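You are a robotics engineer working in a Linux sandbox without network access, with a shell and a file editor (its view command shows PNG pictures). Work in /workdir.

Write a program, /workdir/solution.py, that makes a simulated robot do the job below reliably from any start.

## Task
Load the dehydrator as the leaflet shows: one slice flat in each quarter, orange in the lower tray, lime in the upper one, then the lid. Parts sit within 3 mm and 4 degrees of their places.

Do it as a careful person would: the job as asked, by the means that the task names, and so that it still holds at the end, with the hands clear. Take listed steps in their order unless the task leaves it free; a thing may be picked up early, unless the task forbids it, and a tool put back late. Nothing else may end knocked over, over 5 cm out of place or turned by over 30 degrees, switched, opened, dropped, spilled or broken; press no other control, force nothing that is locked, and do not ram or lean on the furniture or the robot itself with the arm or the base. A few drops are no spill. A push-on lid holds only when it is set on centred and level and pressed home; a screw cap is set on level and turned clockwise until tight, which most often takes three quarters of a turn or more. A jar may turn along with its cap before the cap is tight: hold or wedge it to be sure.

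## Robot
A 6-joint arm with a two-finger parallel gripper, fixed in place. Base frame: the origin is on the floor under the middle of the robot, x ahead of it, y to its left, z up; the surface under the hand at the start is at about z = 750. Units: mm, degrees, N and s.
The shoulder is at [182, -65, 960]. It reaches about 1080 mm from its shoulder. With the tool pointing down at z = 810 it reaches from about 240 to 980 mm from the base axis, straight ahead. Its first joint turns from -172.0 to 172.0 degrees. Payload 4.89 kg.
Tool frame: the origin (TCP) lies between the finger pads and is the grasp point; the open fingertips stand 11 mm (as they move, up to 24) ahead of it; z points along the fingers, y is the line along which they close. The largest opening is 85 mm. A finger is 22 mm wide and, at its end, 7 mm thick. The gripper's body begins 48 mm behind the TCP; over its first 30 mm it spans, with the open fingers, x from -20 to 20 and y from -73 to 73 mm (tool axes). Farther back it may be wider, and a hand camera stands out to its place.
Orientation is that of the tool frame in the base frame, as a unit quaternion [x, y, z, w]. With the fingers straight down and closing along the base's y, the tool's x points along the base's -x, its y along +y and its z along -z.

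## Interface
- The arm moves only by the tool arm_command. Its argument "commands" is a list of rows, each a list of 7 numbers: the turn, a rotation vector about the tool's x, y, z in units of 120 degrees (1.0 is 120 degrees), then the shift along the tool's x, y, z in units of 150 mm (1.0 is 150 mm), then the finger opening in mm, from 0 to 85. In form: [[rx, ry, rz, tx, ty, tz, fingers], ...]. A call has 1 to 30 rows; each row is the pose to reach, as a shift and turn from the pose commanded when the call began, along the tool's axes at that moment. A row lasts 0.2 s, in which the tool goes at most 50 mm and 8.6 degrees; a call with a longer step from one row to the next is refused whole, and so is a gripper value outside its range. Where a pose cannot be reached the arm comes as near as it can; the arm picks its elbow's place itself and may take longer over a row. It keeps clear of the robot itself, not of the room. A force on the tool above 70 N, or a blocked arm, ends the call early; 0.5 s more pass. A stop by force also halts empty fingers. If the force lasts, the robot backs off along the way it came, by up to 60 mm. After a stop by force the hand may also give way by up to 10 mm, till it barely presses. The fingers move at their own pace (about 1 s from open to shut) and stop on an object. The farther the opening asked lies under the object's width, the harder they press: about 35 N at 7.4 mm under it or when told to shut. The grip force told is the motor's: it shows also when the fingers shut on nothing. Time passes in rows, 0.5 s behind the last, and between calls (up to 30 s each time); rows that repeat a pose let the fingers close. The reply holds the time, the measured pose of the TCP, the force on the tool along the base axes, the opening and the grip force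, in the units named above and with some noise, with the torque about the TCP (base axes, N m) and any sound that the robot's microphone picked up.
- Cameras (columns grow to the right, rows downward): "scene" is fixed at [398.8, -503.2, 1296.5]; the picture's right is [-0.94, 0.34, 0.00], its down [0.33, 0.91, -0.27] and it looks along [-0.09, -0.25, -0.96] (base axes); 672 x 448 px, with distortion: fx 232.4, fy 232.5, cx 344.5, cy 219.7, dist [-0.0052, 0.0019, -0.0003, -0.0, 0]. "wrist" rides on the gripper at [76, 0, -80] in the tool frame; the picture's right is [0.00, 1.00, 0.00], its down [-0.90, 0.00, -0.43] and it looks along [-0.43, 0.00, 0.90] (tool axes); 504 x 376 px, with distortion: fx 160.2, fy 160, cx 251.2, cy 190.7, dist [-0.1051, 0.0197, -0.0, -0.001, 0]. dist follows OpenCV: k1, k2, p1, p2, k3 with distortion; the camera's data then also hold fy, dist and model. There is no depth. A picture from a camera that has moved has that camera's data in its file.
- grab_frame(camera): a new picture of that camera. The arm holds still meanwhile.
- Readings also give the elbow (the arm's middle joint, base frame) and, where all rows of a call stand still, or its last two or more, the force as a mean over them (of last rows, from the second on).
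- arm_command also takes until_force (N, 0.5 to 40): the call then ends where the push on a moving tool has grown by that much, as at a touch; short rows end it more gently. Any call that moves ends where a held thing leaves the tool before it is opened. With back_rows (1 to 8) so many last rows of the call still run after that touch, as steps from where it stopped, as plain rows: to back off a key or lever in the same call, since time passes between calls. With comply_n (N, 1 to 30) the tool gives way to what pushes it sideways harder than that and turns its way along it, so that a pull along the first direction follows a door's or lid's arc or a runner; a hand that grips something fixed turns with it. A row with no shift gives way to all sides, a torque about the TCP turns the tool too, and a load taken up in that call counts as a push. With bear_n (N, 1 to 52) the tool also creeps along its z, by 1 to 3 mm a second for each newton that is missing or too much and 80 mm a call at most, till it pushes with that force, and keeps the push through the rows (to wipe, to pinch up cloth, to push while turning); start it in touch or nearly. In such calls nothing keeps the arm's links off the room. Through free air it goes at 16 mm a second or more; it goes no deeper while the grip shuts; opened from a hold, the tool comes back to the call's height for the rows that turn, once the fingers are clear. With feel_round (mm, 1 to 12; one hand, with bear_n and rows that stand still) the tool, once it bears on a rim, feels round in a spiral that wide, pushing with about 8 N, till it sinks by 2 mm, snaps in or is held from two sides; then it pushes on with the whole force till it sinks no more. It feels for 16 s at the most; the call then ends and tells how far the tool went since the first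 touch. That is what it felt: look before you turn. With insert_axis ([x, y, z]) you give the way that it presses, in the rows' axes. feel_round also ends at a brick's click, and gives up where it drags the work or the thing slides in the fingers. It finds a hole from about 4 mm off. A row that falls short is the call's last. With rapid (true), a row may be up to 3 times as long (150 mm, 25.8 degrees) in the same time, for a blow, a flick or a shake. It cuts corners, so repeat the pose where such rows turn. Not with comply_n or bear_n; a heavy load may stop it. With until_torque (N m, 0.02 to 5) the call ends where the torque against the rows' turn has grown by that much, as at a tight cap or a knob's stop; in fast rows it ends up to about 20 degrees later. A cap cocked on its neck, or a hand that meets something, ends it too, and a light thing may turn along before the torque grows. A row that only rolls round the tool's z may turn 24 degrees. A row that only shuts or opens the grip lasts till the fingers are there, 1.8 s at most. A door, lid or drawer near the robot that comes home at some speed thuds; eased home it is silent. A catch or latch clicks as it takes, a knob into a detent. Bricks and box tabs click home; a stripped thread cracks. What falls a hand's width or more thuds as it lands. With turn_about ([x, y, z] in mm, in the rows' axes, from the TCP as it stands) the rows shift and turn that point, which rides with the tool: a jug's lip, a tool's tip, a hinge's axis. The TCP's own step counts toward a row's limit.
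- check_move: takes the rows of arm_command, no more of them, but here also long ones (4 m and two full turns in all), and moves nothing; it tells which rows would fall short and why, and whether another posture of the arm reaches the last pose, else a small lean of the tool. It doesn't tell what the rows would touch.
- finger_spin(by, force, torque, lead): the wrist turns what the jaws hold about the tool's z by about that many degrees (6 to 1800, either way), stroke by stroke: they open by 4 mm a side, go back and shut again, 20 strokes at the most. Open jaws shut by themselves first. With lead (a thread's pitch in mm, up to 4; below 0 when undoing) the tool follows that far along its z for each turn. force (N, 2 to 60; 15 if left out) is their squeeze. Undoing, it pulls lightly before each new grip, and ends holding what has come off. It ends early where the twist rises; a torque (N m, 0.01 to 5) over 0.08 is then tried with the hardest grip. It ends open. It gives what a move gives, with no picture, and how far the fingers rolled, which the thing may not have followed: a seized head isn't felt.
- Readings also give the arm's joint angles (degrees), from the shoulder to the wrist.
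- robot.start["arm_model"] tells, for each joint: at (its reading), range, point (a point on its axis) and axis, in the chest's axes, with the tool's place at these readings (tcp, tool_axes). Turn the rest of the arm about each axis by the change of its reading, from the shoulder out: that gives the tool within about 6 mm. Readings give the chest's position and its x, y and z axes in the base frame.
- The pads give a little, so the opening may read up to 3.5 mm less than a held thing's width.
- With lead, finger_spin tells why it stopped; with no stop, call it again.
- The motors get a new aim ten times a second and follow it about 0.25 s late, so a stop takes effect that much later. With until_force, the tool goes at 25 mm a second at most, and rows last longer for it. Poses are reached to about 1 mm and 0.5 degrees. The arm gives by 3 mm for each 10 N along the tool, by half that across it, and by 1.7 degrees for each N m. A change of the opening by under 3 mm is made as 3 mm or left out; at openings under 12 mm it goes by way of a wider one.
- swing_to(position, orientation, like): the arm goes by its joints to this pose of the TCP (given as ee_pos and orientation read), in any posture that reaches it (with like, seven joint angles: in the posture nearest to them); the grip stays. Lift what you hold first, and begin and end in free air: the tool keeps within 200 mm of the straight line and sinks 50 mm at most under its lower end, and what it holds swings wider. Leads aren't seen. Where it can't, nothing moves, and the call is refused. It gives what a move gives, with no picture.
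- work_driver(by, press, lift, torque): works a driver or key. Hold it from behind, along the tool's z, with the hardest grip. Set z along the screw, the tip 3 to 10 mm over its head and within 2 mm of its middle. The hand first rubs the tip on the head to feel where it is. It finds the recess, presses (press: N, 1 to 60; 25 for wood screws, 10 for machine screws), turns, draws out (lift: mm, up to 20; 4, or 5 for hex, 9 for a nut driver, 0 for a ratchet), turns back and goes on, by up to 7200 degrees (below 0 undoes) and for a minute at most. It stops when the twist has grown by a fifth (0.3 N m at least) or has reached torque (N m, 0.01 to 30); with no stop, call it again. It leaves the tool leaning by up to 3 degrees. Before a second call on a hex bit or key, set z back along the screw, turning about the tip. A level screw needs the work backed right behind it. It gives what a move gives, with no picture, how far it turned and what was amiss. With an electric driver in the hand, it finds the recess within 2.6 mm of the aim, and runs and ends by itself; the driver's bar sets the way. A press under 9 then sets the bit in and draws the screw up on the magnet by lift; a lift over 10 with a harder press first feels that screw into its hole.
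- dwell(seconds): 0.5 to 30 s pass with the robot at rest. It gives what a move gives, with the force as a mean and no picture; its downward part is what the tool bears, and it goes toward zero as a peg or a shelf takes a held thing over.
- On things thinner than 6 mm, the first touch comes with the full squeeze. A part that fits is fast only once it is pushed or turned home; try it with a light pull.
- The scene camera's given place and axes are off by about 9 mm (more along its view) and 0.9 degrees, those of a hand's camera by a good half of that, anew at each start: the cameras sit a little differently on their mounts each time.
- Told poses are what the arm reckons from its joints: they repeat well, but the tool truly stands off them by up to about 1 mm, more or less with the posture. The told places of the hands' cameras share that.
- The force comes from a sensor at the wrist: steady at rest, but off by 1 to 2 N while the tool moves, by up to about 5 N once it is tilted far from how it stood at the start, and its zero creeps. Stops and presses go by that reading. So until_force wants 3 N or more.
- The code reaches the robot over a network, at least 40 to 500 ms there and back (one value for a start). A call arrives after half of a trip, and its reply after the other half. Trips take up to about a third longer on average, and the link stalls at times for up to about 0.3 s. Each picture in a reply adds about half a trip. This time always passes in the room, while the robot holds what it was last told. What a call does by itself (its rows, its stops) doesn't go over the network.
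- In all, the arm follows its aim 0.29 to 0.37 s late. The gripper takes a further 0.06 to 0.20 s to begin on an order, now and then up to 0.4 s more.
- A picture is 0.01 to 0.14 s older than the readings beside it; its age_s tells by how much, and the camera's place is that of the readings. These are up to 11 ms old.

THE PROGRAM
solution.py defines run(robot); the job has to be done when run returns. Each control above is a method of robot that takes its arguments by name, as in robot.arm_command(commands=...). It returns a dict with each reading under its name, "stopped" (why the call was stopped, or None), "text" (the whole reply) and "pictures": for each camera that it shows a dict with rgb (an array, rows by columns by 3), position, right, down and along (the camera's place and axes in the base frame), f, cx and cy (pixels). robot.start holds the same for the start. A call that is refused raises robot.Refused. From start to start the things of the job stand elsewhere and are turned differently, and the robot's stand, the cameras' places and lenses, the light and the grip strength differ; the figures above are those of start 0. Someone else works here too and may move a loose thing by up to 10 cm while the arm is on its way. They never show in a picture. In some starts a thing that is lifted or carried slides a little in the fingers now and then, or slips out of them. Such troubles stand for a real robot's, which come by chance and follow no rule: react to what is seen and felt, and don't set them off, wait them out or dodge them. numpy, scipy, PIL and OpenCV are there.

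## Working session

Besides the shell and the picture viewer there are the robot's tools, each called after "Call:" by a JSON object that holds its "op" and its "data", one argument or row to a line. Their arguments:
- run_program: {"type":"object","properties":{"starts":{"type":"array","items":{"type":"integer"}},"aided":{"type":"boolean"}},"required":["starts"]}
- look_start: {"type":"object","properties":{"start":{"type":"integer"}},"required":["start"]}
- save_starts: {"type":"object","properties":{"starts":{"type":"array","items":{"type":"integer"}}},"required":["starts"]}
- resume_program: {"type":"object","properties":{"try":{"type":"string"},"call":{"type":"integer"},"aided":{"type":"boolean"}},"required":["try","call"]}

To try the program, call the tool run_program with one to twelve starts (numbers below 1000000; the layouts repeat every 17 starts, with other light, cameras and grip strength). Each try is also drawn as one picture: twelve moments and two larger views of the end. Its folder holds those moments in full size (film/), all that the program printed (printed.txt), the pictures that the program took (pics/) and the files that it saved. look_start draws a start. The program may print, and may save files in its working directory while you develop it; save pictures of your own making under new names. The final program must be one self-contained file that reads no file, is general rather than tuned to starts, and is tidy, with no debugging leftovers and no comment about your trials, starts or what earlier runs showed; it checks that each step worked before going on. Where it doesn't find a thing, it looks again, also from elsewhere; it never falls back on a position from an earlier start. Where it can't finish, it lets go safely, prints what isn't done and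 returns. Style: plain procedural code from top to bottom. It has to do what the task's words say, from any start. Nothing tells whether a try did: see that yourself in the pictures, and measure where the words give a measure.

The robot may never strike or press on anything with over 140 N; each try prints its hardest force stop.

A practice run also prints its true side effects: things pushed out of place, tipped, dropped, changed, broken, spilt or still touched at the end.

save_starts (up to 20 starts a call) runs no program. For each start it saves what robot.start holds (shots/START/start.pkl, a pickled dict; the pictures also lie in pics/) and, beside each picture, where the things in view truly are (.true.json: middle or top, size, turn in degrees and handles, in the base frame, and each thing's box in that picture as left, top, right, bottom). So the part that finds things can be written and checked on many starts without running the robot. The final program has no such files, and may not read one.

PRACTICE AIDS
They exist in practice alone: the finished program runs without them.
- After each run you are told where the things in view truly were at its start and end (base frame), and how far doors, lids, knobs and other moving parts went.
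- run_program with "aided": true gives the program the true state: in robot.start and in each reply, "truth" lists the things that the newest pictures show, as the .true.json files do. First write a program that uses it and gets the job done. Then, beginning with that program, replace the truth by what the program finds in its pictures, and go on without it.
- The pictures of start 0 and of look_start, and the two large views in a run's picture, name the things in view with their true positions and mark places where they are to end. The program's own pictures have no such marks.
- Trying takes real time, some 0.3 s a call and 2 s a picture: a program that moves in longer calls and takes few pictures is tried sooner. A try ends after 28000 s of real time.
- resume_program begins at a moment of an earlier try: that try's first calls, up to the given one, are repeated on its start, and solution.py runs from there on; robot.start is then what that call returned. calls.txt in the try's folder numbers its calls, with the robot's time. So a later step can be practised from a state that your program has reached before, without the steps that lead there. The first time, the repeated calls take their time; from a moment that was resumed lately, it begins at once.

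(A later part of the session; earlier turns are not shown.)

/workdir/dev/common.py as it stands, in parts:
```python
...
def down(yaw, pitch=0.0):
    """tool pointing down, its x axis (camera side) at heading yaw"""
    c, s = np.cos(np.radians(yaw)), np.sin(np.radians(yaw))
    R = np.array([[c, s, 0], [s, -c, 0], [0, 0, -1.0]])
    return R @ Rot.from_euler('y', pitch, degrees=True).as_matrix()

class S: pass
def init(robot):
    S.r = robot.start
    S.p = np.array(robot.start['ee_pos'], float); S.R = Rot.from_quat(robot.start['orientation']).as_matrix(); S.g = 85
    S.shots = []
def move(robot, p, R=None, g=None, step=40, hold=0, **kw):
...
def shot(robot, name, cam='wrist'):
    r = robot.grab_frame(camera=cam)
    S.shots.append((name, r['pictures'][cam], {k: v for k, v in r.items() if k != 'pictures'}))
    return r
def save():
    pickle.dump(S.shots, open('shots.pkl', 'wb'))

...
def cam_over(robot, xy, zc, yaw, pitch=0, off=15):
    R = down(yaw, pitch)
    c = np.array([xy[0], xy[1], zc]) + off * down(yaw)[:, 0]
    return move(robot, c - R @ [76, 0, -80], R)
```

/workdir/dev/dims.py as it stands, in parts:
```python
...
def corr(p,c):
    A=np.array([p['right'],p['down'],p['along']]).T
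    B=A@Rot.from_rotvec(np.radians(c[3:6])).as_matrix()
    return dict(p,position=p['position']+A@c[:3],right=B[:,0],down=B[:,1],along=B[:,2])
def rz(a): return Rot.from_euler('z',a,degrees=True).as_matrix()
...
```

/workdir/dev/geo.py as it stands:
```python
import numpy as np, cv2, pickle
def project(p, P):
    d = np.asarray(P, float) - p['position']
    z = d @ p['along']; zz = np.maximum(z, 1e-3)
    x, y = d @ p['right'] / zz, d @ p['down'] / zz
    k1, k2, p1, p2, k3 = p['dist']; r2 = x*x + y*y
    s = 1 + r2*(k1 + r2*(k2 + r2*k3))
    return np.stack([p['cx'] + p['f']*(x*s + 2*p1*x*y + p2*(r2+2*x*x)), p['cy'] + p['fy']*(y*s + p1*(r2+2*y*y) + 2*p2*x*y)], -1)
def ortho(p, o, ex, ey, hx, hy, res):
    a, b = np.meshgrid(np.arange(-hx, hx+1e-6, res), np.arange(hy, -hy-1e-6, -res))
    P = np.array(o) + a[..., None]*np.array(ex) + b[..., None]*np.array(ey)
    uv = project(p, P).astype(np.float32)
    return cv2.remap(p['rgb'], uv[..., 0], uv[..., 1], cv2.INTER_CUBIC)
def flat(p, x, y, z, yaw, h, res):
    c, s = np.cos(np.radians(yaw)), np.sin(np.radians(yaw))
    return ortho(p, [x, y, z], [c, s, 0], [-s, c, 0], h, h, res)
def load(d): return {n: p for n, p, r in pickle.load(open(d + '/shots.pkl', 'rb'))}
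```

View /tmp/a.png

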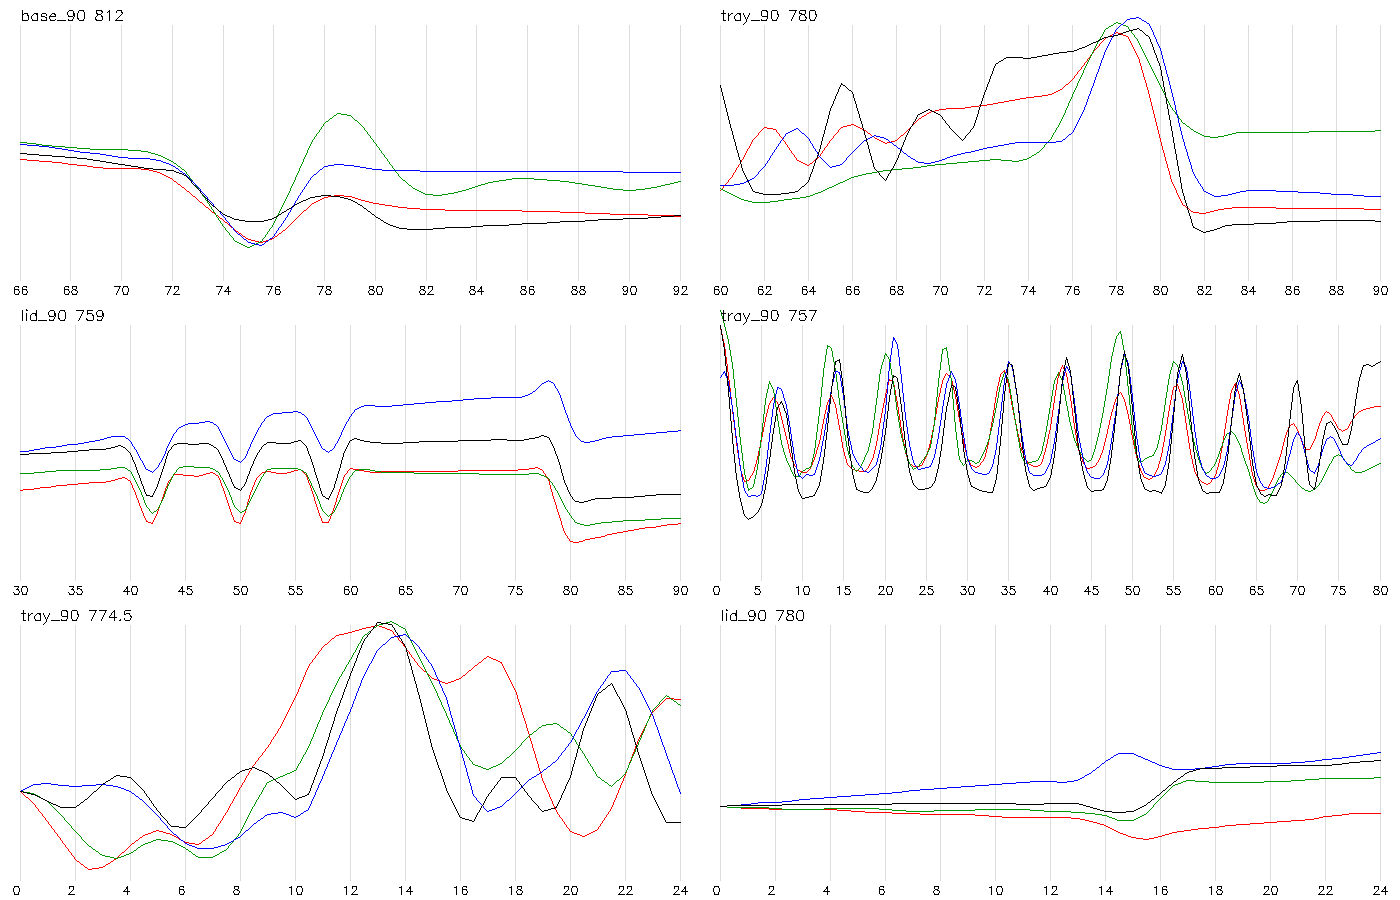

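View /tmp/b.png

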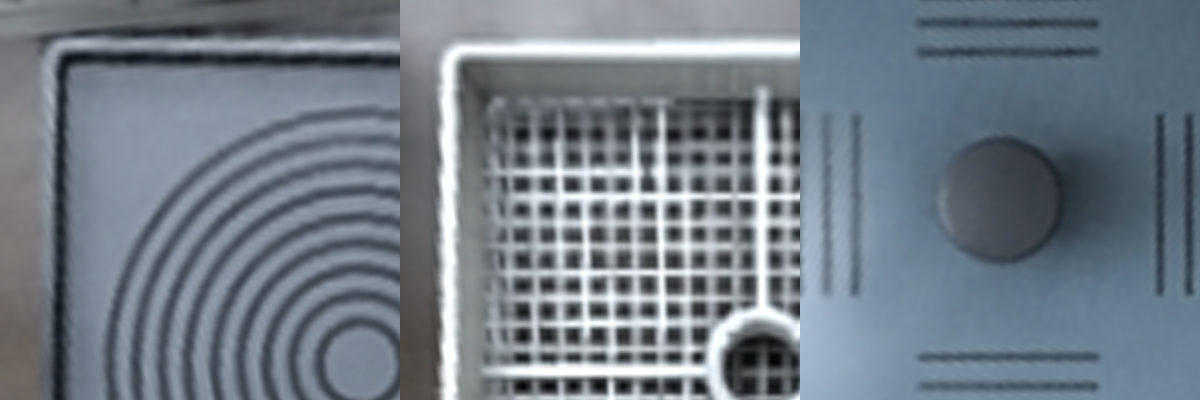

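```bash
cd /workdir; cat > dev/e4.py <<'EOF'
def tipL(w): return np.sqrt(57.5**2 - (w/2 - 5.5)**2) - 33.15
def tcp_for(xy, zlow, w, yaw, a):
    R = down(yaw, a); e = min(6, a * .3)
    G = np.array([xy[0], xy[1], zlow + (11 - e) * np.sin(np.radians(a))])
    return G - R @ [-e, 0, tipL(w)], R
def tr(r, name):
    print('   truth', [(t['centre'], t['yaw'], t['tilt']) for t in r['truth'] if name in t['name']])
UP = np.array([0, 0, 1.])
def carry(robot, tag, name, src, zs, dst, zd, w, wo, wc, y0, y1, a, wr, zc=900):
    p, R = tcp_for(src, zs, w, y0, a)
    move(robot, [p[0], p[1], zc], R, wo, hold=2); move(robot, p + 25 * UP); move(robot, p, step=8, hold=1); shot(robot, tag + '_pre')
    move(robot, p, g=wc, hold=3)
    move(robot, p + 15 * UP, step=5); tr(shot(robot, tag + '_up'), name); move(robot, [p[0], p[1], zc], step=20)
    p, R = tcp_for(dst, zd, w, y1, a)
    move(robot, [p[0], p[1], zc], R, step=25); move(robot, p + 14 * UP, step=20, hold=2); tr(shot(robot, tag + '_over'), name)
    r = move(robot, p - 4 * UP, step=1.5, until_force=4); print('SEAT', tag, np.round(np.array(r['ee_pos']) - p, 1), r['wrist_force'], r['moment'])
    move(robot, S.p, g=wr, hold=2); move(robot, S.p + 30 * UP, step=8); tr(shot(robot, tag + '_done'), name); move(robot, [p[0], p[1], zc])
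def run(robot):
    init(robot)
    move(robot, [415, -600, 1000], down(90)); move(robot, [415, -600, 950], down(0))
    B = np.array([414.3, -719.5]); by = 174 - 180
    Q = lambda i, j: B + Rot.from_euler('z', by, degrees=True).apply([41 * i, 41 * j, 0])[:2]
    carry(robot, 't1', 'tray', (639.3, -704.3), 763.5, B, 763.5 + 56, 30, 48, 0, -25, -40, 25, 42)
    for k, (s, q, y, a, wc) in enumerate([((686, -535), (1, -1), -51, 12, 47), ((622, -531), (1, 1), -51, 0, 0), ((557, -527), (-1, -1), 39, 0, 45), ((492, -523), (-1, 1), 39, 0, 46)]):
        carry(robot, f'o{k}', 'orange', np.array(s) - [.7, .3], 763, Q(*q), 763 + 49, 50, 62, wc, -4, y, a, 55)
    carry(robot, 't2', 'tray', (208.3, -694), 763.5, B, 763.5 + 56 + 24, 30, 48, 0, 0, -6, 0, 42, 920)
    for k, (s, q, y, a, wc) in enumerate([((187, -558), (1, -1), -51, 0, 40)]):
        carry(robot, f'l{k}', 'lime', np.array(s) - [.7, .3], 764.5, Q(*q), 764.5 + 49 + 24, 44, 56, wc, -4, y, a, 49, 920)
    cam_over(robot, B, 1020, 0); shot(robot, 'stack')
    carry(robot, 'lid', 'lid', (3.3, -656.5), 762, B, 762 + 56 + 48, 32, 50, 0, 21, -6, 0, 44, 940)
    save()
EOF
cat dev/common.py dev/e4.py > solution.py
```

```text
(no output)
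```

Call:
{"op": "run_program", "data": {
  "starts": [1],
  "aided": true
}}

```text
start 1: the program ran to its end; ended at 218 s after 132 calls; force stops 0; side effects: none; picture: runs/006_start1/film.png
truly, at the start (base frame, mm): dehydrator base middle [415.0, -719.0, 781.0], turned 174.0 degrees; drying tray middle [640.0, -704.0, 765.0], turned -171.0 degrees; orange slice middle [686.0, -535.0, 767.0], turned 176.0 degrees; orange slice middle [622.0, -531.0, 767.0], turned -144.0 degrees; orange slice middle [557.0, -527.0, 767.0], turned -104.0 degrees; orange slice middle [492.0, -523.0, 767.0], turned -64.0 degrees; drying tray middle [209.0, -694.0, 765.0], turned -180.0 degrees; lime slice middle [382.0, -568.0, 767.0], turned 177.0 degrees; lime slice middle [317.0, -565.0, 767.0], turned -143.0 degrees; lime slice middle [252.0, -562.0, 767.0], turned -103.0 degrees; lime slice middle [187.0, -558.0, 767.0], turned -63.0 degrees; dehydrator lid middle [4.0, -657.0, 765.0], turned 111.0 degrees; draining rack middle [285.0, -563.0, 757.0], turned 177.0 degrees
truly, at the end (base frame, mm): dehydrator base middle [415.0, -719.0, 781.0], turned 174.0 degrees; drying tray middle [415.0, -720.0, 822.0], turned 174.0 degrees; drying tray middle [415.0, -720.0, 847.0], turned 174.0 degrees; lime slice middle [382.0, -568.0, 767.0], turned 177.0 degrees; lime slice middle [317.0, -565.0, 767.0], turned -143.0 degrees; lime slice middle [252.0, -562.0, 767.0], turned -103.0 degrees; dehydrator lid middle [415.0, -719.0, 872.0], turned 84.0 degrees; leaflet middle [370.0, -934.0, 883.0], turned 178.0 degrees; draining rack middle [285.0, -563.0, 757.0], turned 177.0 degrees; draining rack middle [589.0, -529.0, 757.0], turned 176.0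 degrees
6 0.3 2.7] [-0.1, -1.2, 0.5] [0.12, -0.01, -0.02]
move [ 451.4 -764.3  862.1] 49 -> [451.4, -764.2, 862.1] [0.903, -0.43, 0.001, -0.002] F [0.0, -0.4, -0.2] w 49.6 0.2  t 184.2
move [ 451.4 -764.3  892.1] 49 -> [451.4, -764.0, 891.8] [0.903, -0.43, 0.001, -0.002] F [-0.8, -0.7, 0.2] w 49.6 0.0  t 185.9
   truth [([382.0, -568.0, 767.0], 177.0, 0), ([317.0, -565.0, 767.0], -143.0, 0), ([252.0, -562.0, 767.0], -103.0, 0), ([452.0, -765.0, 842.0], -110.0, 0)]
move [ 450.8 -764.6  920. ] 49 -> [450.4, -764.2, 920.0] [0.902, -0.431, 0.001, -0.002] F [-0.5, -0.4, -0.3] w 49.6 0.0  t 187.4
move [ 353.3 -719.5  940. ] 49 -> [353.1, -719.4, 940.8] [1.0, -0.001, -0.002, 0.001] F [0.5, -0.4, -0.3] w 49.6 0.0  t 189.8
move [   3.3 -656.5  940. ] 50 -> [3.0, -656.3, 941.5] [0.983, 0.181, -0.002, -0.001] F [0.2, -0.5, -0.7] w 49.6 0.0  t 193.2
move [   3.3 -656.5  810.4] 50 -> [2.6, -655.9, 811.7] [0.983, 0.181, -0.002, -0.001] F [-0.1, -0.5, 0.5] w 49.6 0.0  t 195.0
move [   3.3 -656.5  785.4] 50 -> [2.6, -656.2, 787.1] [0.983, 0.181, -0.002, -0.001] F [-0.1, -0.1, 0.4] w 49.6 0.1  t 196.9
move [   3.3 -656.5  785.4] 0 -> [2.6, -656.2, 787.4] [0.983, 0.182, -0.002, -0.001] F [-0.3, -0.4, 0.0] w 31.6 25.3  t 199.4
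move [   3.3 -656.5  800.4] 0 -> [2.5, -655.9, 801.9] [0.983, 0.181, -0.002, -0.001] F [-0.5, -0.6, -2.2] w 31.6 24.8  t 200.8
   truth [([3.0, -655.0, 780.0], 111.0, 0)]
move [   3.3 -656.5  940. ] 0 -> [3.4, -655.9, 941.7] [0.983, 0.181, -0.002, -0.001] F [0.0, -0.8, -1.9] w 31.6 24.7  t 203.5
move [ 414.3 -719.5  940. ] 0 -> [414.4, -719.1, 939.7] [0.999, -0.051, -0.004, 0.001] F [0.1, -1.1, -1.8] w 31.6 24.9  t 207.8
move [ 414.3 -719.5  903.4] 0 -> [414.5, -719.4, 903.4] [0.999, -0.051, -0.003, 0.001] F [0.0, -0.8, -0.6] w 31.6 24.8  t 209.6
   truth [([415.0, -719.0, 881.0], 84.0, 0)]
move [ 414.3 -719.5  885.4] 0 -> [414.5, -719.0, 894.3] [0.999, -0.051, -0.003, -0.001] F [-0.3, -1.4, 0.8] w 31.6 24.8 stopped in row 9: the force on the tool changed by as much a t 212.5
SEAT lid [0.2 0.5 4.9] [-0.3, -1.4, 0.8] [0.26, -0.07, 0.0]
move [ 414.5 -719.   894.3] 44 -> [414.5, -719.0, 894.4] [0.999, -0.051, -0.003, -0.001] F [0.0, -0.8, 0.1] w 44.5 0.1  t 214.4
move [ 414.5 -719.   924.3] 44 -> [414.4, -719.0, 924.4] [0.999, -0.051, -0.003, -0.001] F [-0.2, -0.4, -0.5] w 44.5 0.0  t 216.1
   truth [([415.0, -719.0, 872.0], 84.0, 0)]
move [ 414.3 -719.5  940. ] 44 -> [413.9, -719.6, 940.3] [0.999, -0.051, -0.003, -0.001] F [-0.1, -0.5, -0.5] w 44.5 0.1  t 217.6
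```

```bash
cd /workdir; grep -E -A1 "SEAT|truth" runs/006_start1/printed.txt | grep -v "^--" | sed -E 's/\.0\b//g; s/\[[-0-9., ]*\] F/F/' | cut -c1-175 | head -64;  cd dev; python3 -c "
from geo import *
from PIL import Image
sh=load('../runs/006_start1')
M=Image.new('RGB',(504*3,376*3))
for j,n in enumerate(['t1_pre','t1_over','t2_over','o0_pre','o0_over','o3_done','l0_over','stack','lid_over']): M.paste(Image.fromarray(sh[n]['rgb']),((j%3)*504,(j//3)*376))
M.save('/tmp/a.png')"
```

```text
   truth [([640, -704, 780], -171, 0), ([209, -694, 765], -180, 0)]
move [ 635.2 -702.4  900. ] 0 -> [635.6, -702.4, 899.8] F [0.7, 1.6, -0.9] w 29.7 24.7  t 19.4
   truth [([415, -720, 835], 174, 0), ([209, -694, 765], -180, 0)]
move [ 410.8 -716.6  841.5] 0 -> [410.7, -717.3, 846.4] F [1, 1.1, 1.2] w 29.7 24.8 stopped in row 12: the force on the tool changed by as much  t 27.5
SEAT t1 [-0.1 -0.7  0.9] [1, 1.1, 1.2] [-0.19, 0.24, -0.15]
move [ 410.7 -717.3  846.4] 42 -> [410.4, -716.5, 846.5] F [0.5, 1.3, 0.5] w 41.7 0.2  t 29.4
   truth [([414, -720, 822], 174, 0), ([209, -694, 765], -180, 0)]
move [ 410.8 -716.6  900. ] 42 -> [411.4, -715.6, 899.6] F [1, 0.7, 0.1] w 41.7 0  t 32.5
   truth [([686, -535, 782], 177, 0), ([622, -531, 767], -144, 0), ([557, -527, 767], -104, 0), ([492, -523, 767], -64, 0)]
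move [ 684.5 -535.2  900. ] 47 -> [684.3, -534.7, 899.7] F [0, 0.3, 0.7] w 49.3 4.5  t 45.3
   truth [([451, -765, 830], 130, 0), ([622, -531, 767], -144, 0), ([557, -527, 767], -104, 0), ([492, -523, 767], -64, 0)]
move [ 450.3 -763.9  830.8] 47 -> [450, -763.4, 837] F [0.5, -0.1, 1] w 49.3 5.5 stopped in row 11: the force on the tool changed by as much  t 54.2
SEAT o0 [-0.3  0.5  2.2] [0.5, -0.1, 1] [0.02, 0.05, -0.01]
move [ 450.  -763.4  837. ] 55 -> [450, -763.3, 837] F [0.2, 0.4, 0.6] w 55.7 0  t 55.9
   truth [([451, -765, 817], 130, 0), ([622, -531, 767], -144, 0), ([557, -527, 767], -104, 0), ([492, -523, 767], -64, 0)]
move [ 450.3 -763.9  900. ] 55 -> [450.2, -764.1, 899.4] F [-0.2, 0.1, 0.1] w 55.7 0.1  t 59.1
   truth [([451, -765, 817], 130, 0), ([621, -531, 781], -144, 1), ([557, -527, 767], -104, 0), ([492, -523, 767], -64, 0)]
move [ 621.3 -531.3  900. ] 0 -> [620.9, -530.6, 900.7] F [0, -0.3, -0.5] w 47.9 23.9  t 72
   truth [([451, -765, 817], 130, 0), ([460, -683, 829], 169, 1), ([557, -527, 767], -104, 0), ([492, -523, 767], -64, 0)]
move [ 459.4 -683.   828.9] 0 -> [459.7, -683.2, 835.4] F [0.3, -0.4, 0.9] w 47.9 23.8 stopped in row 11: the force on the tool changed by as much  t 80
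SEAT o1 [ 0.3 -0.2  2.5] [0.3, -0.4, 0.9] [0.03, 0.07, 0.01]
move [ 459.7 -683.2  835.4] 55 -> [459.7, -683.2, 835.4] F [0.4, -0.5, 0.2] w 54.9 0.1  t 81.9
   truth [([451, -765, 817], 130, 0), ([460, -683, 817], 170, 0), ([557, -527, 767], -104, 0), ([492, -523, 767], -64, 0)]
move [ 459.4 -683.   900. ] 55 -> [459.8, -682.8, 900.2] F [-0.4, -0.3, -0.3] w 54.9 0.1  t 85.1
   truth [([451, -765, 817], 130, 0), ([460, -683, 817], 170, 0), ([557, -527, 782], -103, 1), ([492, -523, 767], -64, 0)]
move [ 556.3 -527.3  900. ] 45 -> [557.2, -527.4, 900] F [-0.3, -0.7, -0.5] w 48.4 9.1  t 97.5
   truth [([451, -765, 817], 130, 0), ([460, -683, 817], 170, 0), ([368, -756, 830], -61, 1), ([492, -523, 767], -64, 0)]
move [ 369.2 -756.   828.9] 45 -> [368.7, -755.8, 835.2] F [0.2, -0.9, 0.5] w 48.4 8.9 stopped in row 11: the force on the tool changed by as much  t 106
SEAT o2 [-0.5  0.2  2.3] [0.2, -0.9, 0.5] [0.11, 0.04, -0.01]
move [ 368.7 -755.8  835.2] 55 -> [368.5, -755, 835.3] F [0.7, -1.1, 0.1] w 54.9 0  t 107.7
   truth [([451, -765, 817], 130, 0), ([460, -684, 817], 170, 0), ([368, -756, 817], -61, 0), ([492, -523, 767], -64, 0)]
move [ 369.2 -756.   900. ] 55 -> [369.7, -755.1, 900.1] F [-0.1, -0.3, -0.5] w 54.9 0  t 110.9
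   truth [([451, -765, 817], 130, 0), ([460, -684, 817], 170, 0), ([368, -756, 817], -61, 0), ([492, -523, 782], -64, 0)]
move [ 491.3 -523.3  900. ] 46 -> [490.9, -522.5, 900.2] F [0.3, -0.7, -0.6] w 48.7 7.3  t 123.2
   truth [([451, -765, 817], 130, 0), ([460, -684, 817], 170, 0), ([368, -756, 817], -61, 0), ([379, -673, 830], -21, 1)]
move [ 377.8 -674.4  828.9] 46 -> [378, -674.1, 835.2] F [0.1, -0.4, 0] w 48.7 6.7 stopped in row 11: the force on the tool changed by as much  t 131.1
SEAT o3 [0.2 0.3 2.3] [0.1, -0.4, 0] [0, -0.02, -0.01]
move [ 378.  -674.1  835.2] 55 -> [378, -674.1, 835.1] F [-0.1, -0.3, 0] w 55.2 0.1  t 132.8
   truth [([451, -766, 817], 130, 0), ([460, -684, 817], 170, 0), ([369, -756, 817], -61, 0), ([379, -673, 817], -21, 0)]
move [ 377.8 -674.4  900. ] 55 -> [377.8, -674, 899.7] F [0.1, -0.9, -0.4] w 55.2 0  t 135.9
   truth [([414, -721, 822], 174, 0), ([209, -693, 780], -180, 0)]
move [ 208.3 -694.   920. ] 0 -> [207.8, -693.3, 920] F [-0.8, -0.2, -0.6] w 30 25.4  t 148.2
   truth [([414, -721, 822], 174, 0), ([414, -719, 859], 174, 0)]
move [ 414.3 -719.5  863.1] 0 -> [413.5, -719.5, 869.2] F [-0.7, -1.2, -0.3] w 30 24.8 stopped in row 11: the force on the tool changed by as much  t 155.8
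SEAT t2 [-0.8  0.   2.1] [-0.7, -1.2, -0.3] [-0.05, -0.12, -0.03]
move [ 413.5 -719.5  869.2] 42 -> [413.5, -719.5, 869.2] F [-0.6, -0.6, -0.1] w 42 0.1  t 157.7
   truth [([415, -720, 822], 174, 0), ([414, -720, 847], 174, 0)]
move [ 414.3 -719.5  920. ] 42 -> [414.4, -719.6, 920.3] F [-0.5, -0.7, -0.2] w 42 0  t 160.9
   truth [([382, -568, 767], 177, 0), ([317, -565, 767], -143, 0), ([252, -562, 767], -103, 0), ([187, -558, 781], -63, 1)]
move [ 186.3 -558.3  920. ] 40 -> [186.5, -558.1, 921.1] F [0.1, 0, -0.4] w 43.1 7.6  t 173.5
   truth [([382, -568, 767], 177, 0), ([317, -565, 767], -143, 0), ([252, -562, 767], -103, 0), ([452, -765, 853], -110, 1)]
move [ 450.8 -764.6  855.4] 40 -> [451.4, -764.3, 862.1] F [-0.1, -1.2, 0.5] w 43.1 7 stopped in row 11: the force on the tool changed by as much  t 182.5
SEAT l0 [0.6 0.3 2.7] [-0.1, -1.2, 0.5] [0.12, -0.01, -0.02]
move [ 451.4 -764.3  862.1] 49 -> [451.4, -764.2, 862.1] F [0, -0.4, -0.2] w 49.6 0.2  t 184.2
   truth [([382, -568, 767], 177, 0), ([317, -565, 767], -143, 0), ([252, -562, 767], -103, 0), ([452, -765, 842], -110, 0)]
move [ 450.8 -764.6  920. ] 49 -> [450.4, -764.2, 920] F [-0.5, -0.4, -0.3] w 49.6 0  t 187.4
   truth [([3, -655, 780], 111, 0)]
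move [   3.3 -656.5  940. ] 0 -> [3.4, -655.9, 941.7] F [0, -0.8, -1.9] w 31.6 24.7  t 203.5
   truth [([415, -719, 881], 84, 0)]
move [ 414.3 -719.5  885.4] 0 -> [414.5, -719, 894.3] F [-0.3, -1.4, 0.8] w 31.6 24.8 stopped in row 9: the force on the tool changed by as much a t 212.5
SEAT lid [0.2 0.5 4.9] [-0.3, -1.4, 0.8] [0.26, -0.07, 0]
move [ 414.5 -719.   894.3] 44 -> [414.5, -719, 894.4] F [0, -0.8, 0.1] w 44.5 0.1  t 214.4
   truth [([415, -719, 872], 84, 0)]
move [ 414.3 -719.5  940. ] 44 -> [413.9, -719.6, 940.3] F [-0.1, -0.5, -0.5] w 44.5 0.1  t 217.6
```

View /tmp/a.png

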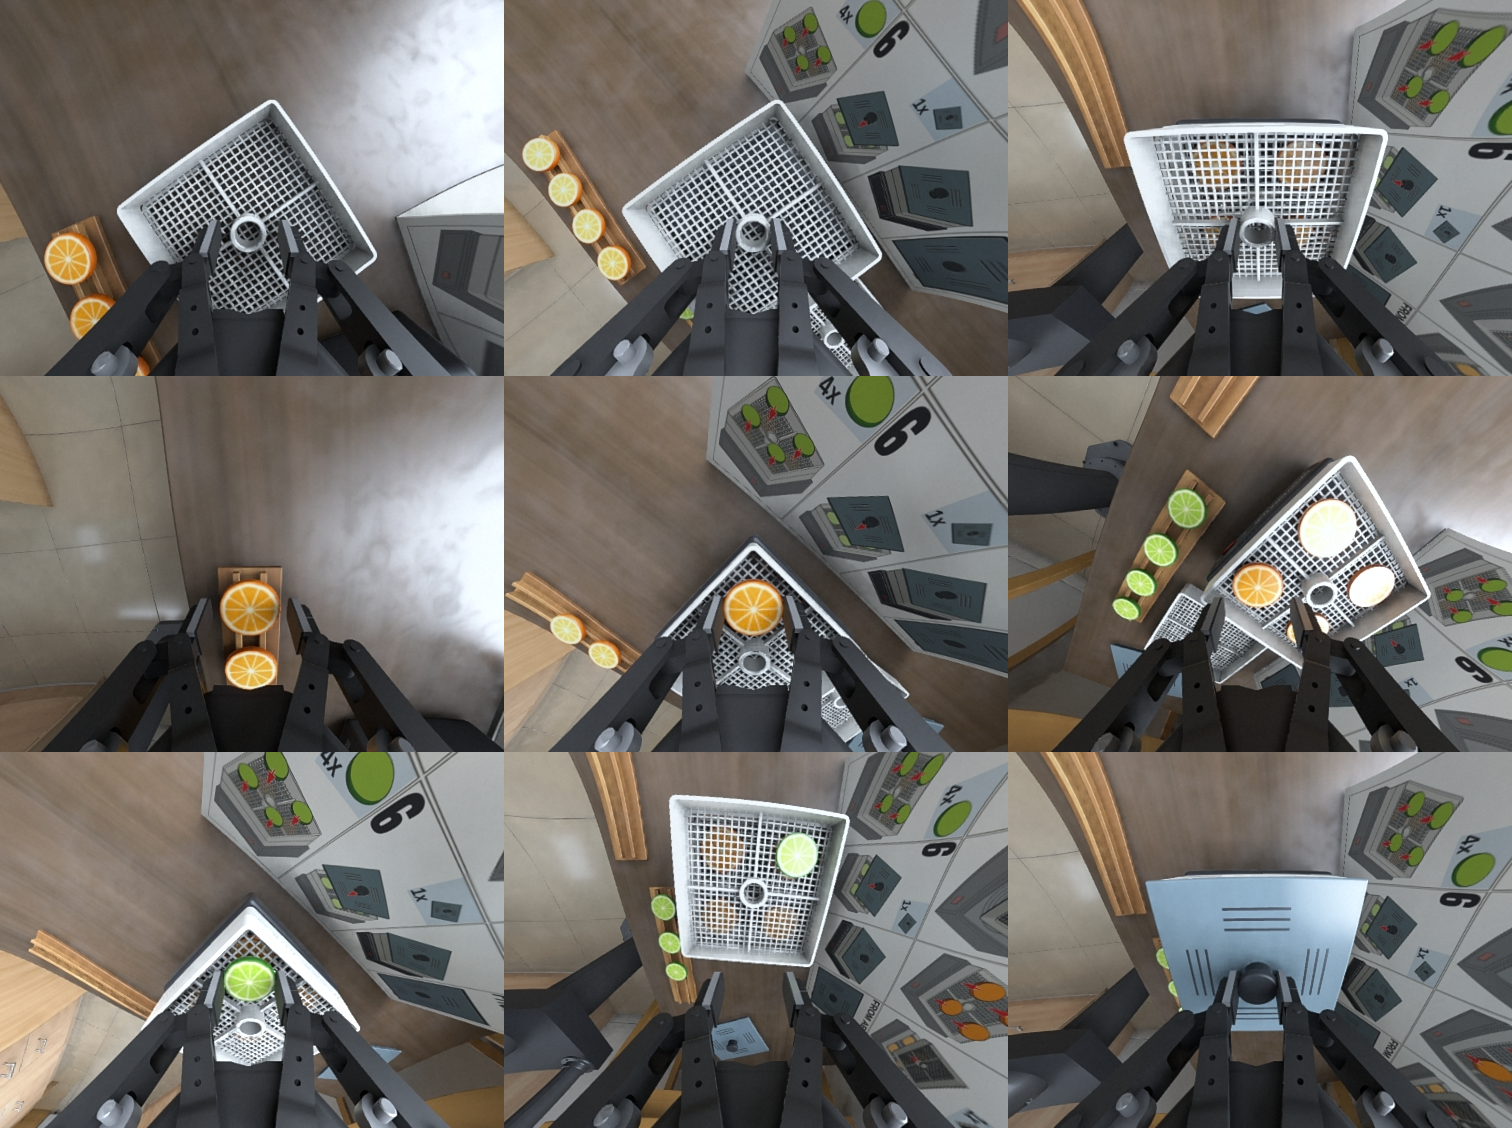

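Call:
{"op": "save_starts", "data": {
  "starts": [17,18,19,20,21,22,23,24,25,26,27,28,29,30,31,32,33,34,35,36]
}}

```text
shots/17: start.pkl, pics/000_scene.true.json, pics/000_wrist.true.json
shots/18: start.pkl, pics/000_scene.true.json, pics/000_wrist.true.json
shots/19: start.pkl, pics/000_scene.true.json, pics/000_wrist.true.json
shots/20: start.pkl, pics/000_scene.true.json, pics/000_wrist.true.json
shots/21: start.pkl, pics/000_scene.true.json, pics/000_wrist.true.json
shots/22: start.pkl, pics/000_scene.true.json, pics/000_wrist.true.json
shots/23: start.pkl, pics/000_scene.true.json, pics/000_wrist.true.json
shots/24: start.pkl, pics/000_scene.true.json, pics/000_wrist.true.json
shots/25: start.pkl, pics/000_scene.true.json, pics/000_wrist.true.json
shots/26: start.pkl, pics/000_scene.true.json, pics/000_wrist.true.json
shots/27: start.pkl, pics/000_scene.true.json, pics/000_wrist.true.json
shots/28: start.pkl, pics/000_scene.true.json, pics/000_wrist.true.json
shots/29: start.pkl, pics/000_scene.true.json, pics/000_wrist.true.json
shots/30: start.pkl, pics/000_scene.true.json, pics/000_wrist.true.json
shots/31: start.pkl, pics/000_scene.true.json, pics/000_wrist.true.json
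shots/32: start.pkl, pics/000_scene.true.json, pics/000_wrist.true.json
shots/33: start.pkl, pics/000_scene.true.json, pics/000_wrist.true.json
shots/34: start.pkl, pics/000_scene.true.json, pics/000_wrist.true.json
shots/35: start.pkl, pics/000_scene.true.json, pics/000_wrist.true.json
shots/36: start.pkl, pics/000_scene.true.json, pics/000_wrist.true.json
```

```bash
cd /workdir
cat > dev/p1_see.py <<'EOF'
"""Load the dehydrator: tray, four orange slices, tray, four lime slices, lid.

Poses are 4x4 matrices in the base frame (mm). A thing is a dict with its kind and
the pose of the middle of its underside. Things are found by matching models of
their edges to the pictures, and every step is looked at before the next begins.
"""
from types import SimpleNamespace

import cv2
import numpy as np
from scipy.ndimage import gaussian_filter1d
from scipy.optimize import least_squares
from scipy.spatial.transform import Rotation

# The parts, with heights above each one's underside.
HEIGHT = {"base": 62.0, "tray": 30.0, "lid": 30.0, "orange": 6.0, "lime": 6.0}
GRIP_WIDTH = {"tray": 30.0, "lid": 32.0, "orange": 50.0, "lime": 44.0}  # hub, knob, slices
SLICES = ("orange", "lime")
BASE_FLOOR = 55.0
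TRAY_FLOOR = 7.0
RACK_HEIGHT = 14.0
NESTING = 5.0  # a tray's or the lid's foot sinks this far into the rim below
QUARTER = 41.0  # the leaflet has each slice this far from both ribs
TABLE_GUESS = 750.0
CAMERA_IN_TOOL = np.array([76.0, 0.0, -80.0])


class Trouble(Exception):
    """A step did not work."""


# ---------------------------------------------------------------- geometry

def pose(position=(0, 0, 0), turn=(0, 0, 0)):
    """The pose with this position and rotation vector (degrees)."""
    T = np.eye(4)
    T[:3, :3] = Rotation.from_rotvec(turn, degrees=True).as_matrix()
    T[:3, 3] = position
    return T


def level(x, y, z, yaw=0.0):
    return pose((x, y, z), (0, 0, yaw))


def raised(T, height):
    return pose((0, 0, height)) @ T


def apply(T, points):
    return np.asarray(points) @ T[:3, :3].T + T[:3, 3]


def yaw_of(T):
    return np.degrees(np.arctan2(T[1, 0], T[0, 0]))


def tilt_of(T):
    return np.degrees(np.arccos(min(1.0, abs(T[2, 2]))))


def apart(A, B):
    """Horizontal distance between two poses."""
    return np.linalg.norm(A[:2, 3] - B[:2, 3])


def turn_between(A, B):
    """Rotation vector (degrees, in A's axes) that turns A into B."""
    return Rotation.from_matrix(A[:3, :3].T @ B[:3, :3]).as_rotvec(degrees=True)


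# ---------------------------------------------------------------- edge models

def circles(radii, z, count):
    """Points and outward normals on concentric circles."""
    angles = np.linspace(0, 2 * np.pi, count, endpoint=False)
    normals = np.tile(np.c_[np.cos(angles), np.sin(angles), np.zeros(count)], (len(radii), 1))
    return normals * np.repeat(radii, count)[:, None] + [0, 0, z], normals


def squares(distances, z, spread):
    """Points and outward normals on lines that repeat every quarter turn."""
    points = np.array([[d, s, z] for d in distances for s in spread], float)
    turns = [level(0, 0, 0, yaw) for yaw in (0, 90, 180, 270)]
    return (np.vstack([apply(T, points) for T in turns]),
            np.repeat([T[:3, 0] for T in turns], len(points), axis=0))


def edges(shape, look, channel="light", coarse=True, fine=True):
    """A group of edges; look is 'bright line', 'dark line', 'bright inside' or 'dark inside'."""
    return SimpleNamespace(points=shape[0], normals=shape[1], channel=channel, coarse=coarse, fine=fine,
                           order=2 if look.endswith("line") else 1,
                           sign=-1 if look.startswith("bright") else 1)


SIDE = np.linspace(-70, 70, 21)
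MODELS = {
    "base": [edges(circles(10.8 + 6.76 * np.arange(2, 9), BASE_FLOOR, 25), "dark line"),
             edges(squares([77], 58.5, SIDE), "dark line"),
             edges(squares([81], 60, SIDE), "bright inside", "blue", fine=False)],
    "tray": [edges(squares([78.4], 30, SIDE), "bright line"),
             edges(circles([13.2], 24.5, 20), "bright line"),
             edges(squares([0], 12, np.linspace(24, 66, 7)), "bright line"),
             edges(squares([14, 63], 6.5, np.arange(-59.5, 60, 14)), "bright line", coarse=False)],
    "lid": [edges(squares([42, 50, 58], 9, np.linspace(-21, 21, 9)), "dark line"),
            edges(squares([79.5], 9, SIDE), "bright inside", "blue", fine=False),
            edges(circles([16], 30, 20), "dark inside", fine=False)],
    "orange": [edges(circles([23.6], 6, 48), "bright inside")],
    "lime": [edges(circles([20.6], 6, 48), "bright inside")],
}


def finger_reach(opening):
    """How far the fingertips stand ahead of the TCP."""
    return np.sqrt(57.5 ** 2 - (opening / 2 - 5.5) ** 2) - 33.15


def hand_pieces(opening):
    """The gripper as convex pieces: half their width along x, and their outline in (y, z)."""
    y, z = opening / 2, finger_reach(opening)
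    finger = [(11, [(y, z), (y + 7, z), (y + 7, z - 38), (y, z - 38)]),
              (8, [(y + 7, z - 6), (y + 14, z - 38), (y + 7, z - 38)]),
              (14, [(y + 2, z - 38), (y + 14, z - 38), (y + 31, z - 46), (y + 31, z - 57), (y + 2, z - 50)]),
              (20, [(y + 3, z - 39), (y + 14, z - 42), (24, -72), (10, -72)]),
              (10, [(y + 31, z - 48), (68, -72), (52, -72), (y + 18, z - 52)])]
    mirrored = [(half, [(-a, b) for a, b in outline]) for half, outline in finger]
    return finger + mirrored + [(20, [(-20, -48), (20, -48), (20, -72), (-20, -72)]),
                                (36, [(-25, -62), (25, -62), (25, -72), (-25, -72)])]


def prism(half, outline, steps=1):
    """Points along the edges of a piece of the gripper."""
    corners = np.array(outline, float)
    ring = np.vstack([corners + (np.roll(corners, -1, 0) - corners) * i / steps for i in range(steps)])
    return np.vstack([np.c_[np.full(len(ring), x), ring] for x in (-half, 0, half)])


# ---------------------------------------------------------------- pictures

def make_view(picture, mount=np.eye(4)):
    """A picture with its camera's pose, corrected by mount, and the channels to search in."""
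    told = np.eye(4)
    told[:3] = np.array([picture[key] for key in ("right", "down", "along", "position")]).T
    rgb = picture["rgb"].astype(np.float32)
    return SimpleNamespace(picture=picture, told=told, camera=told @ mount, rgb=rgb,
                           light=rgb.mean(2), blue=(rgb[..., 2] - rgb[..., 0]) / (rgb.mean(2) + 30),
                           hidden=np.zeros((600, 600), np.uint8))


def pinhole(camera, points):
    """Undistorted picture coordinates of points, and their depth."""
    local = (points - camera[:3, 3]) @ camera[:3, :3]
    return np.clip(local[..., :2] / np.maximum(local[..., 2:], 1.0), -2.9, 2.9), local[..., 2]


def pixels(view, points, camera=None):
    picture = view.picture
    flat, _ = pinhole(view.camera if camera is None else camera, points)
    x, y = flat[..., 0], flat[..., 1]
    k1, k2, p1, p2, k3 = picture.get("dist", np.zeros(5))
    r2 = x * x + y * y
    scale = 1 + r2 * (k1 + r2 * (k2 + r2 * k3))
    u = x * scale + 2 * p1 * x * y + p2 * (r2 + 2 * x * x)
    v = y * scale + 2 * p2 * x * y + p1 * (r2 + 2 * y * y)
    return np.stack([picture["cx"] + picture["f"] * u, picture["cy"] + picture.get("fy", picture["f"]) * v], -1)


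def hide(view, points):
    """Leave out of all matching what lies behind the convex hull of these points."""
    hull = cv2.convexHull((pinhole(view.camera, points)[0] * 100 + 300).astype(np.int32))
    cv2.fillConvexPoly(view.hidden, hull, 1)
    cv2.polylines(view.hidden, [hull], True, 1, 4)


def in_sight(view, points):
    flat, depth = pinhole(view.camera, points)
    cell = (flat * 100 + 300).astype(int)
    uv = pixels(view, points)
    inside = (uv > 2).all(-1) & (uv < np.array(view.light.shape[::-1]) - 3).all(-1)
    return inside & (depth > 20) & (abs(flat) < 2.8).all(-1) & (view.hidden[cell[..., 1], cell[..., 0]] == 0)


def sample(view, channel, points):
    """A channel's values at a two-dimensional array of points."""
    uv = np.clip(pixels(view, points), -9, 9999).astype(np.float32)
    return cv2.remap(getattr(view, channel), uv[..., 0], uv[..., 1], cv2.INTER_CUBIC,
                     borderMode=cv2.BORDER_REPLICATE)


def grain(view, T):
    """Millimetres to a pixel at this place."""
    return np.linalg.norm(T[:3, 3] - view.camera[:3, 3]) / view.picture["f"]


# ---------------------------------------------------------------- finding things

def edge_maps(view, group, points, blur):
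    """How well each point of a plane shows the group's kind of edge, for 24 directions of its normal."""
    image = sample(view, group.channel, points)
    image = np.log(np.maximum(image, 0) + 15) if group.channel == "light" else image * 2
    image = cv2.GaussianBlur(image, (0, 0), blur)
    seen = cv2.erode(in_sight(view, points).astype(np.float32), np.ones((3, 3)))
    angles = np.radians(15 * np.arange(24))
    if group.order == 1:
        dy, dx = np.gradient(image)
        maps = [(group.sign * (c * dx + s * dy) - abs(c * dy - s * dx)).clip(0) - 0.5 * np.hypot(dx, dy)
                for c, s in zip(np.cos(angles).tolist(), np.sin(angles).tolist())]
        maps = [group.sign * (c * dx + s * dy) / (np.hypot(dx, dy) + 0.04) * seen
                for c, s in zip(np.cos(angles).tolist(), np.sin(angles).tolist())]
        return [m ** 3 for m in maps]
    xx, yy, xy = (cv2.Sobel(image, cv2.CV_32F, *axes) / 4 for axes in ((2, 0), (0, 2), (1, 1)))
    size = np.sqrt(xx * xx + yy * yy + 2 * xy * xy) + 0.02
    return [group.sign * (c * c * xx + 2 * c * s * xy + s * s * yy) / size * seen
            for c, s in zip(np.cos(angles[:12]).tolist(), np.sin(angles[:12]).tolist())] * 2


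def scan(view, kind, around, radius, step, count=3):
    """The best matches (score, pose) of a kind in the plane of the pose around, within radius of it."""
    span, rim = int(radius / step), int((30 if kind in SLICES else 112) / step)
    line = np.arange(-span - rim, span + rim + 1) * step
    plane = np.stack([*np.meshgrid(line, line), np.zeros((len(line), len(line)))], -1)
    yaws = [0] if kind in SLICES else np.linspace(0, 90, int(55 / step), endpoint=False)
    scores = np.zeros((len(yaws), 2 * span + 1, 2 * span + 1), np.float32)
    groups = [group for group in MODELS[kind] if group.coarse]
    for group in groups:
        maps = edge_maps(view, group, apply(around, plane + [0, 0, group.points[0, 2]]), 0.9)
        skip = 1 + len(group.points) // 50
        for score, yaw in zip(scores, yaws):
            turn = level(0, 0, 0, yaw)
            cells = np.rint(apply(turn, group.points[::skip]) / step).astype(int) + rim
            normals = apply(turn, group.normals[::skip])
            bins = np.rint(np.degrees(np.arctan2(normals[:, 1], normals[:, 0])) / 15).astype(int) % 24
            total = np.zeros_like(score)
            for (x, y, _), direction in zip(cells, bins):
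                total += maps[direction][y:y + 2 * span + 1, x:x + 2 * span + 1]
            score += total / (len(cells) * len(groups))
    best, found = scores.max(0), []
    for _ in range(count):
        y, x = np.unravel_index(best.argmax(), best.shape)
        found.append((best[y, x], around @ level((x - span) * step, (y - span) * step, 0,
                                                 yaws[scores[:, y, x].argmax()])))
        cv2.circle(best, (int(x), int(y)), int(rim * 0.8), -1.0, -1)
    return found
EOF
cat > dev/t_scan.py <<'EOF'
import pickle, json, sys, time
exec(open('/workdir/dev/p1_see.py').read())
NAME={'dehydrator base':'base','drying tray':'tray','dehydrator lid':'lid','orange slice':'orange','lime slice':'lime'}
for i in map(int,sys.argv[1:]):
    s=pickle.load(open(f'/workdir/shots/{i}/start.pkl','rb')); v=make_view(s['pictures']['scene'])
    tr=[(NAME[t['name']],np.array(t['centre'])) for t in json.load(open(f'/workdir/shots/{i}/pics/000_scene.true.json'))['things'] if t['name'] in NAME]
    out=f'{i:3d} '; t0=time.time()
    for kind,n in (('base',2),('tray',3),('lid',2),('orange',5),('lime',5)):
        f=scan(v,kind,level(300,-600,764 if kind in SLICES else 750),600,2.5,n)
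        out+=kind[0]+':'
        for sc,T in f:
            d,k=min((np.linalg.norm(c[:2]-T[:2,3]),k) for k,c in tr)
            out+=f'{int(sc*100)}{"+" if d<35 and k==kind else k[0] if d<35 else "-"} '
        out+='| '
    print(out,round(time.time()-t0,1))
EOF
python3 dev/t_scan.py $(seq 0 16)
```

```text
  0 b:23+ 23- | t:89+ 89+ 36- | l:43+ 18t | o:61+ 61+ 60+ 60+ 44l | l:65+ 62+ 62+ 60+ 31o |  5.1
  1 b:39+ 31l | t:86+ 85+ 39- | l:42+ 26- | o:56+ 55+ 54+ 53+ 50l | l:63+ 59+ 59+ 58+ 37- |  4.8
  2 b:23l 23t | t:85+ 68+ 37- | l:47+ 17t | o:56+ 55+ 54+ 51+ 50l | l:57+ 56+ 56+ 55+ 34- |  3.7
  3 b:26l 25+ | t:87+ 80+ 35- | l:38+ 19- | o:57+ 57+ 57+ 56+ 49l | l:59+ 57+ 57+ 56+ 32o |  4.8
  4 b:27t 22l | t:79+ 76+ 36- | l:32+ 19t | o:58+ 58+ 57+ 55+ 52l | l:58+ 58+ 56+ 55+ 36- |  4.9
  5 b:30- 27+ | t:91+ 72+ 34- | l:48+ 21- | o:59+ 59+ 58+ 57+ 49l | l:63+ 63+ 61+ 61+ 31o |  4.7
  6 b:28l 27t | t:68+ 55- 41- | l:42+ 26t | o:52l 51l 50l 49+ 49l | l:54+ 53+ 49+ 47+ 41- |  4.1
  7 b:43+ 30l | t:77+ 71+ 32- | l:40+ 24t | o:58+ 57+ 57+ 56+ 53l | l:61+ 60+ 59+ 58+ 33- |  4.1
  8 b:30+ 29l | t:80+ 72+ 35- | l:46+ 19b | o:55+ 55+ 54+ 52+ 47l | l:59+ 58+ 57+ 56+ 33- |  4.4
  9 b:22t 22t | t:67+ 66+ 37o | l:38+ 19t | o:64+ 62+ 59l 59l 59+ | l:67+ 67+ 65+ 64+ 34- |  4.5
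 10 b:33+ 29l | t:88+ 77+ 34- | l:49+ 20- | o:58+ 57+ 57+ 56+ 48l | l:63+ 62+ 61+ 60+ 37- |  4.5
 11 b:34+ 26l | t:85+ 71+ 35- | l:46+ 17- | o:59+ 57+ 56+ 54+ 44l | l:58+ 58+ 57+ 55+ 33o |  4.4
 12 b:31l 28+ | t:87+ 81+ 37- | l:39+ 20t | o:60+ 58+ 57+ 55+ 45l | l:58+ 57+ 57+ 54+ 30- |  4.1
 13 b:28t 27t | t:70+ 66+ 39l | l:41+ 19t | o:57l 55l 55l 52l 51+ | l:58+ 58+ 57+ 55+ 30t |  4.6
 14 b:41+ 26l | t:76+ 61+ 34o | l:41+ 23t | o:64+ 59+ 56+ 56l 56l | l:66+ 64+ 64+ 63+ 32o |  4.4
 15 b:28+ 27- | t:79+ 67+ 37- | l:48+ 19t | o:62+ 59+ 59+ 53+ 45l | l:66+ 63+ 62+ 60+ 37- |  4.7
 16 b:27+ 27t | t:87+ 83+ 33- | l:30+ 19t | o:57+ 57+ 57+ 55+ 48l | l:59+ 58+ 57+ 57+ 31o |  5.1
```

```bash
cd /workdir/dev; cat > /tmp/v.py <<'EOF'
from geo import *
import json
from PIL import Image
T=[]
for i in list(range(0,17))+[23,26,30,36]:
    p=pickle.load(open(f'../shots/{i}/start.pkl','rb'))['pictures']['scene']
    t=[t for t in json.load(open(f'../shots/{i}/pics/000_scene.true.json'))['things'] if 'base' in t['name']][0]
    T.append(flat(p,t['centre'][0],t['centre'][1],806,0,130,1.25))
Image.fromarray(np.vstack([np.hstack(T[k*7:k*7+7]) for k in range(3)])).save('/tmp/a.png')
EOF
cp /tmp/v.py v.py; python3 v.py
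```

```text
(no output)
```

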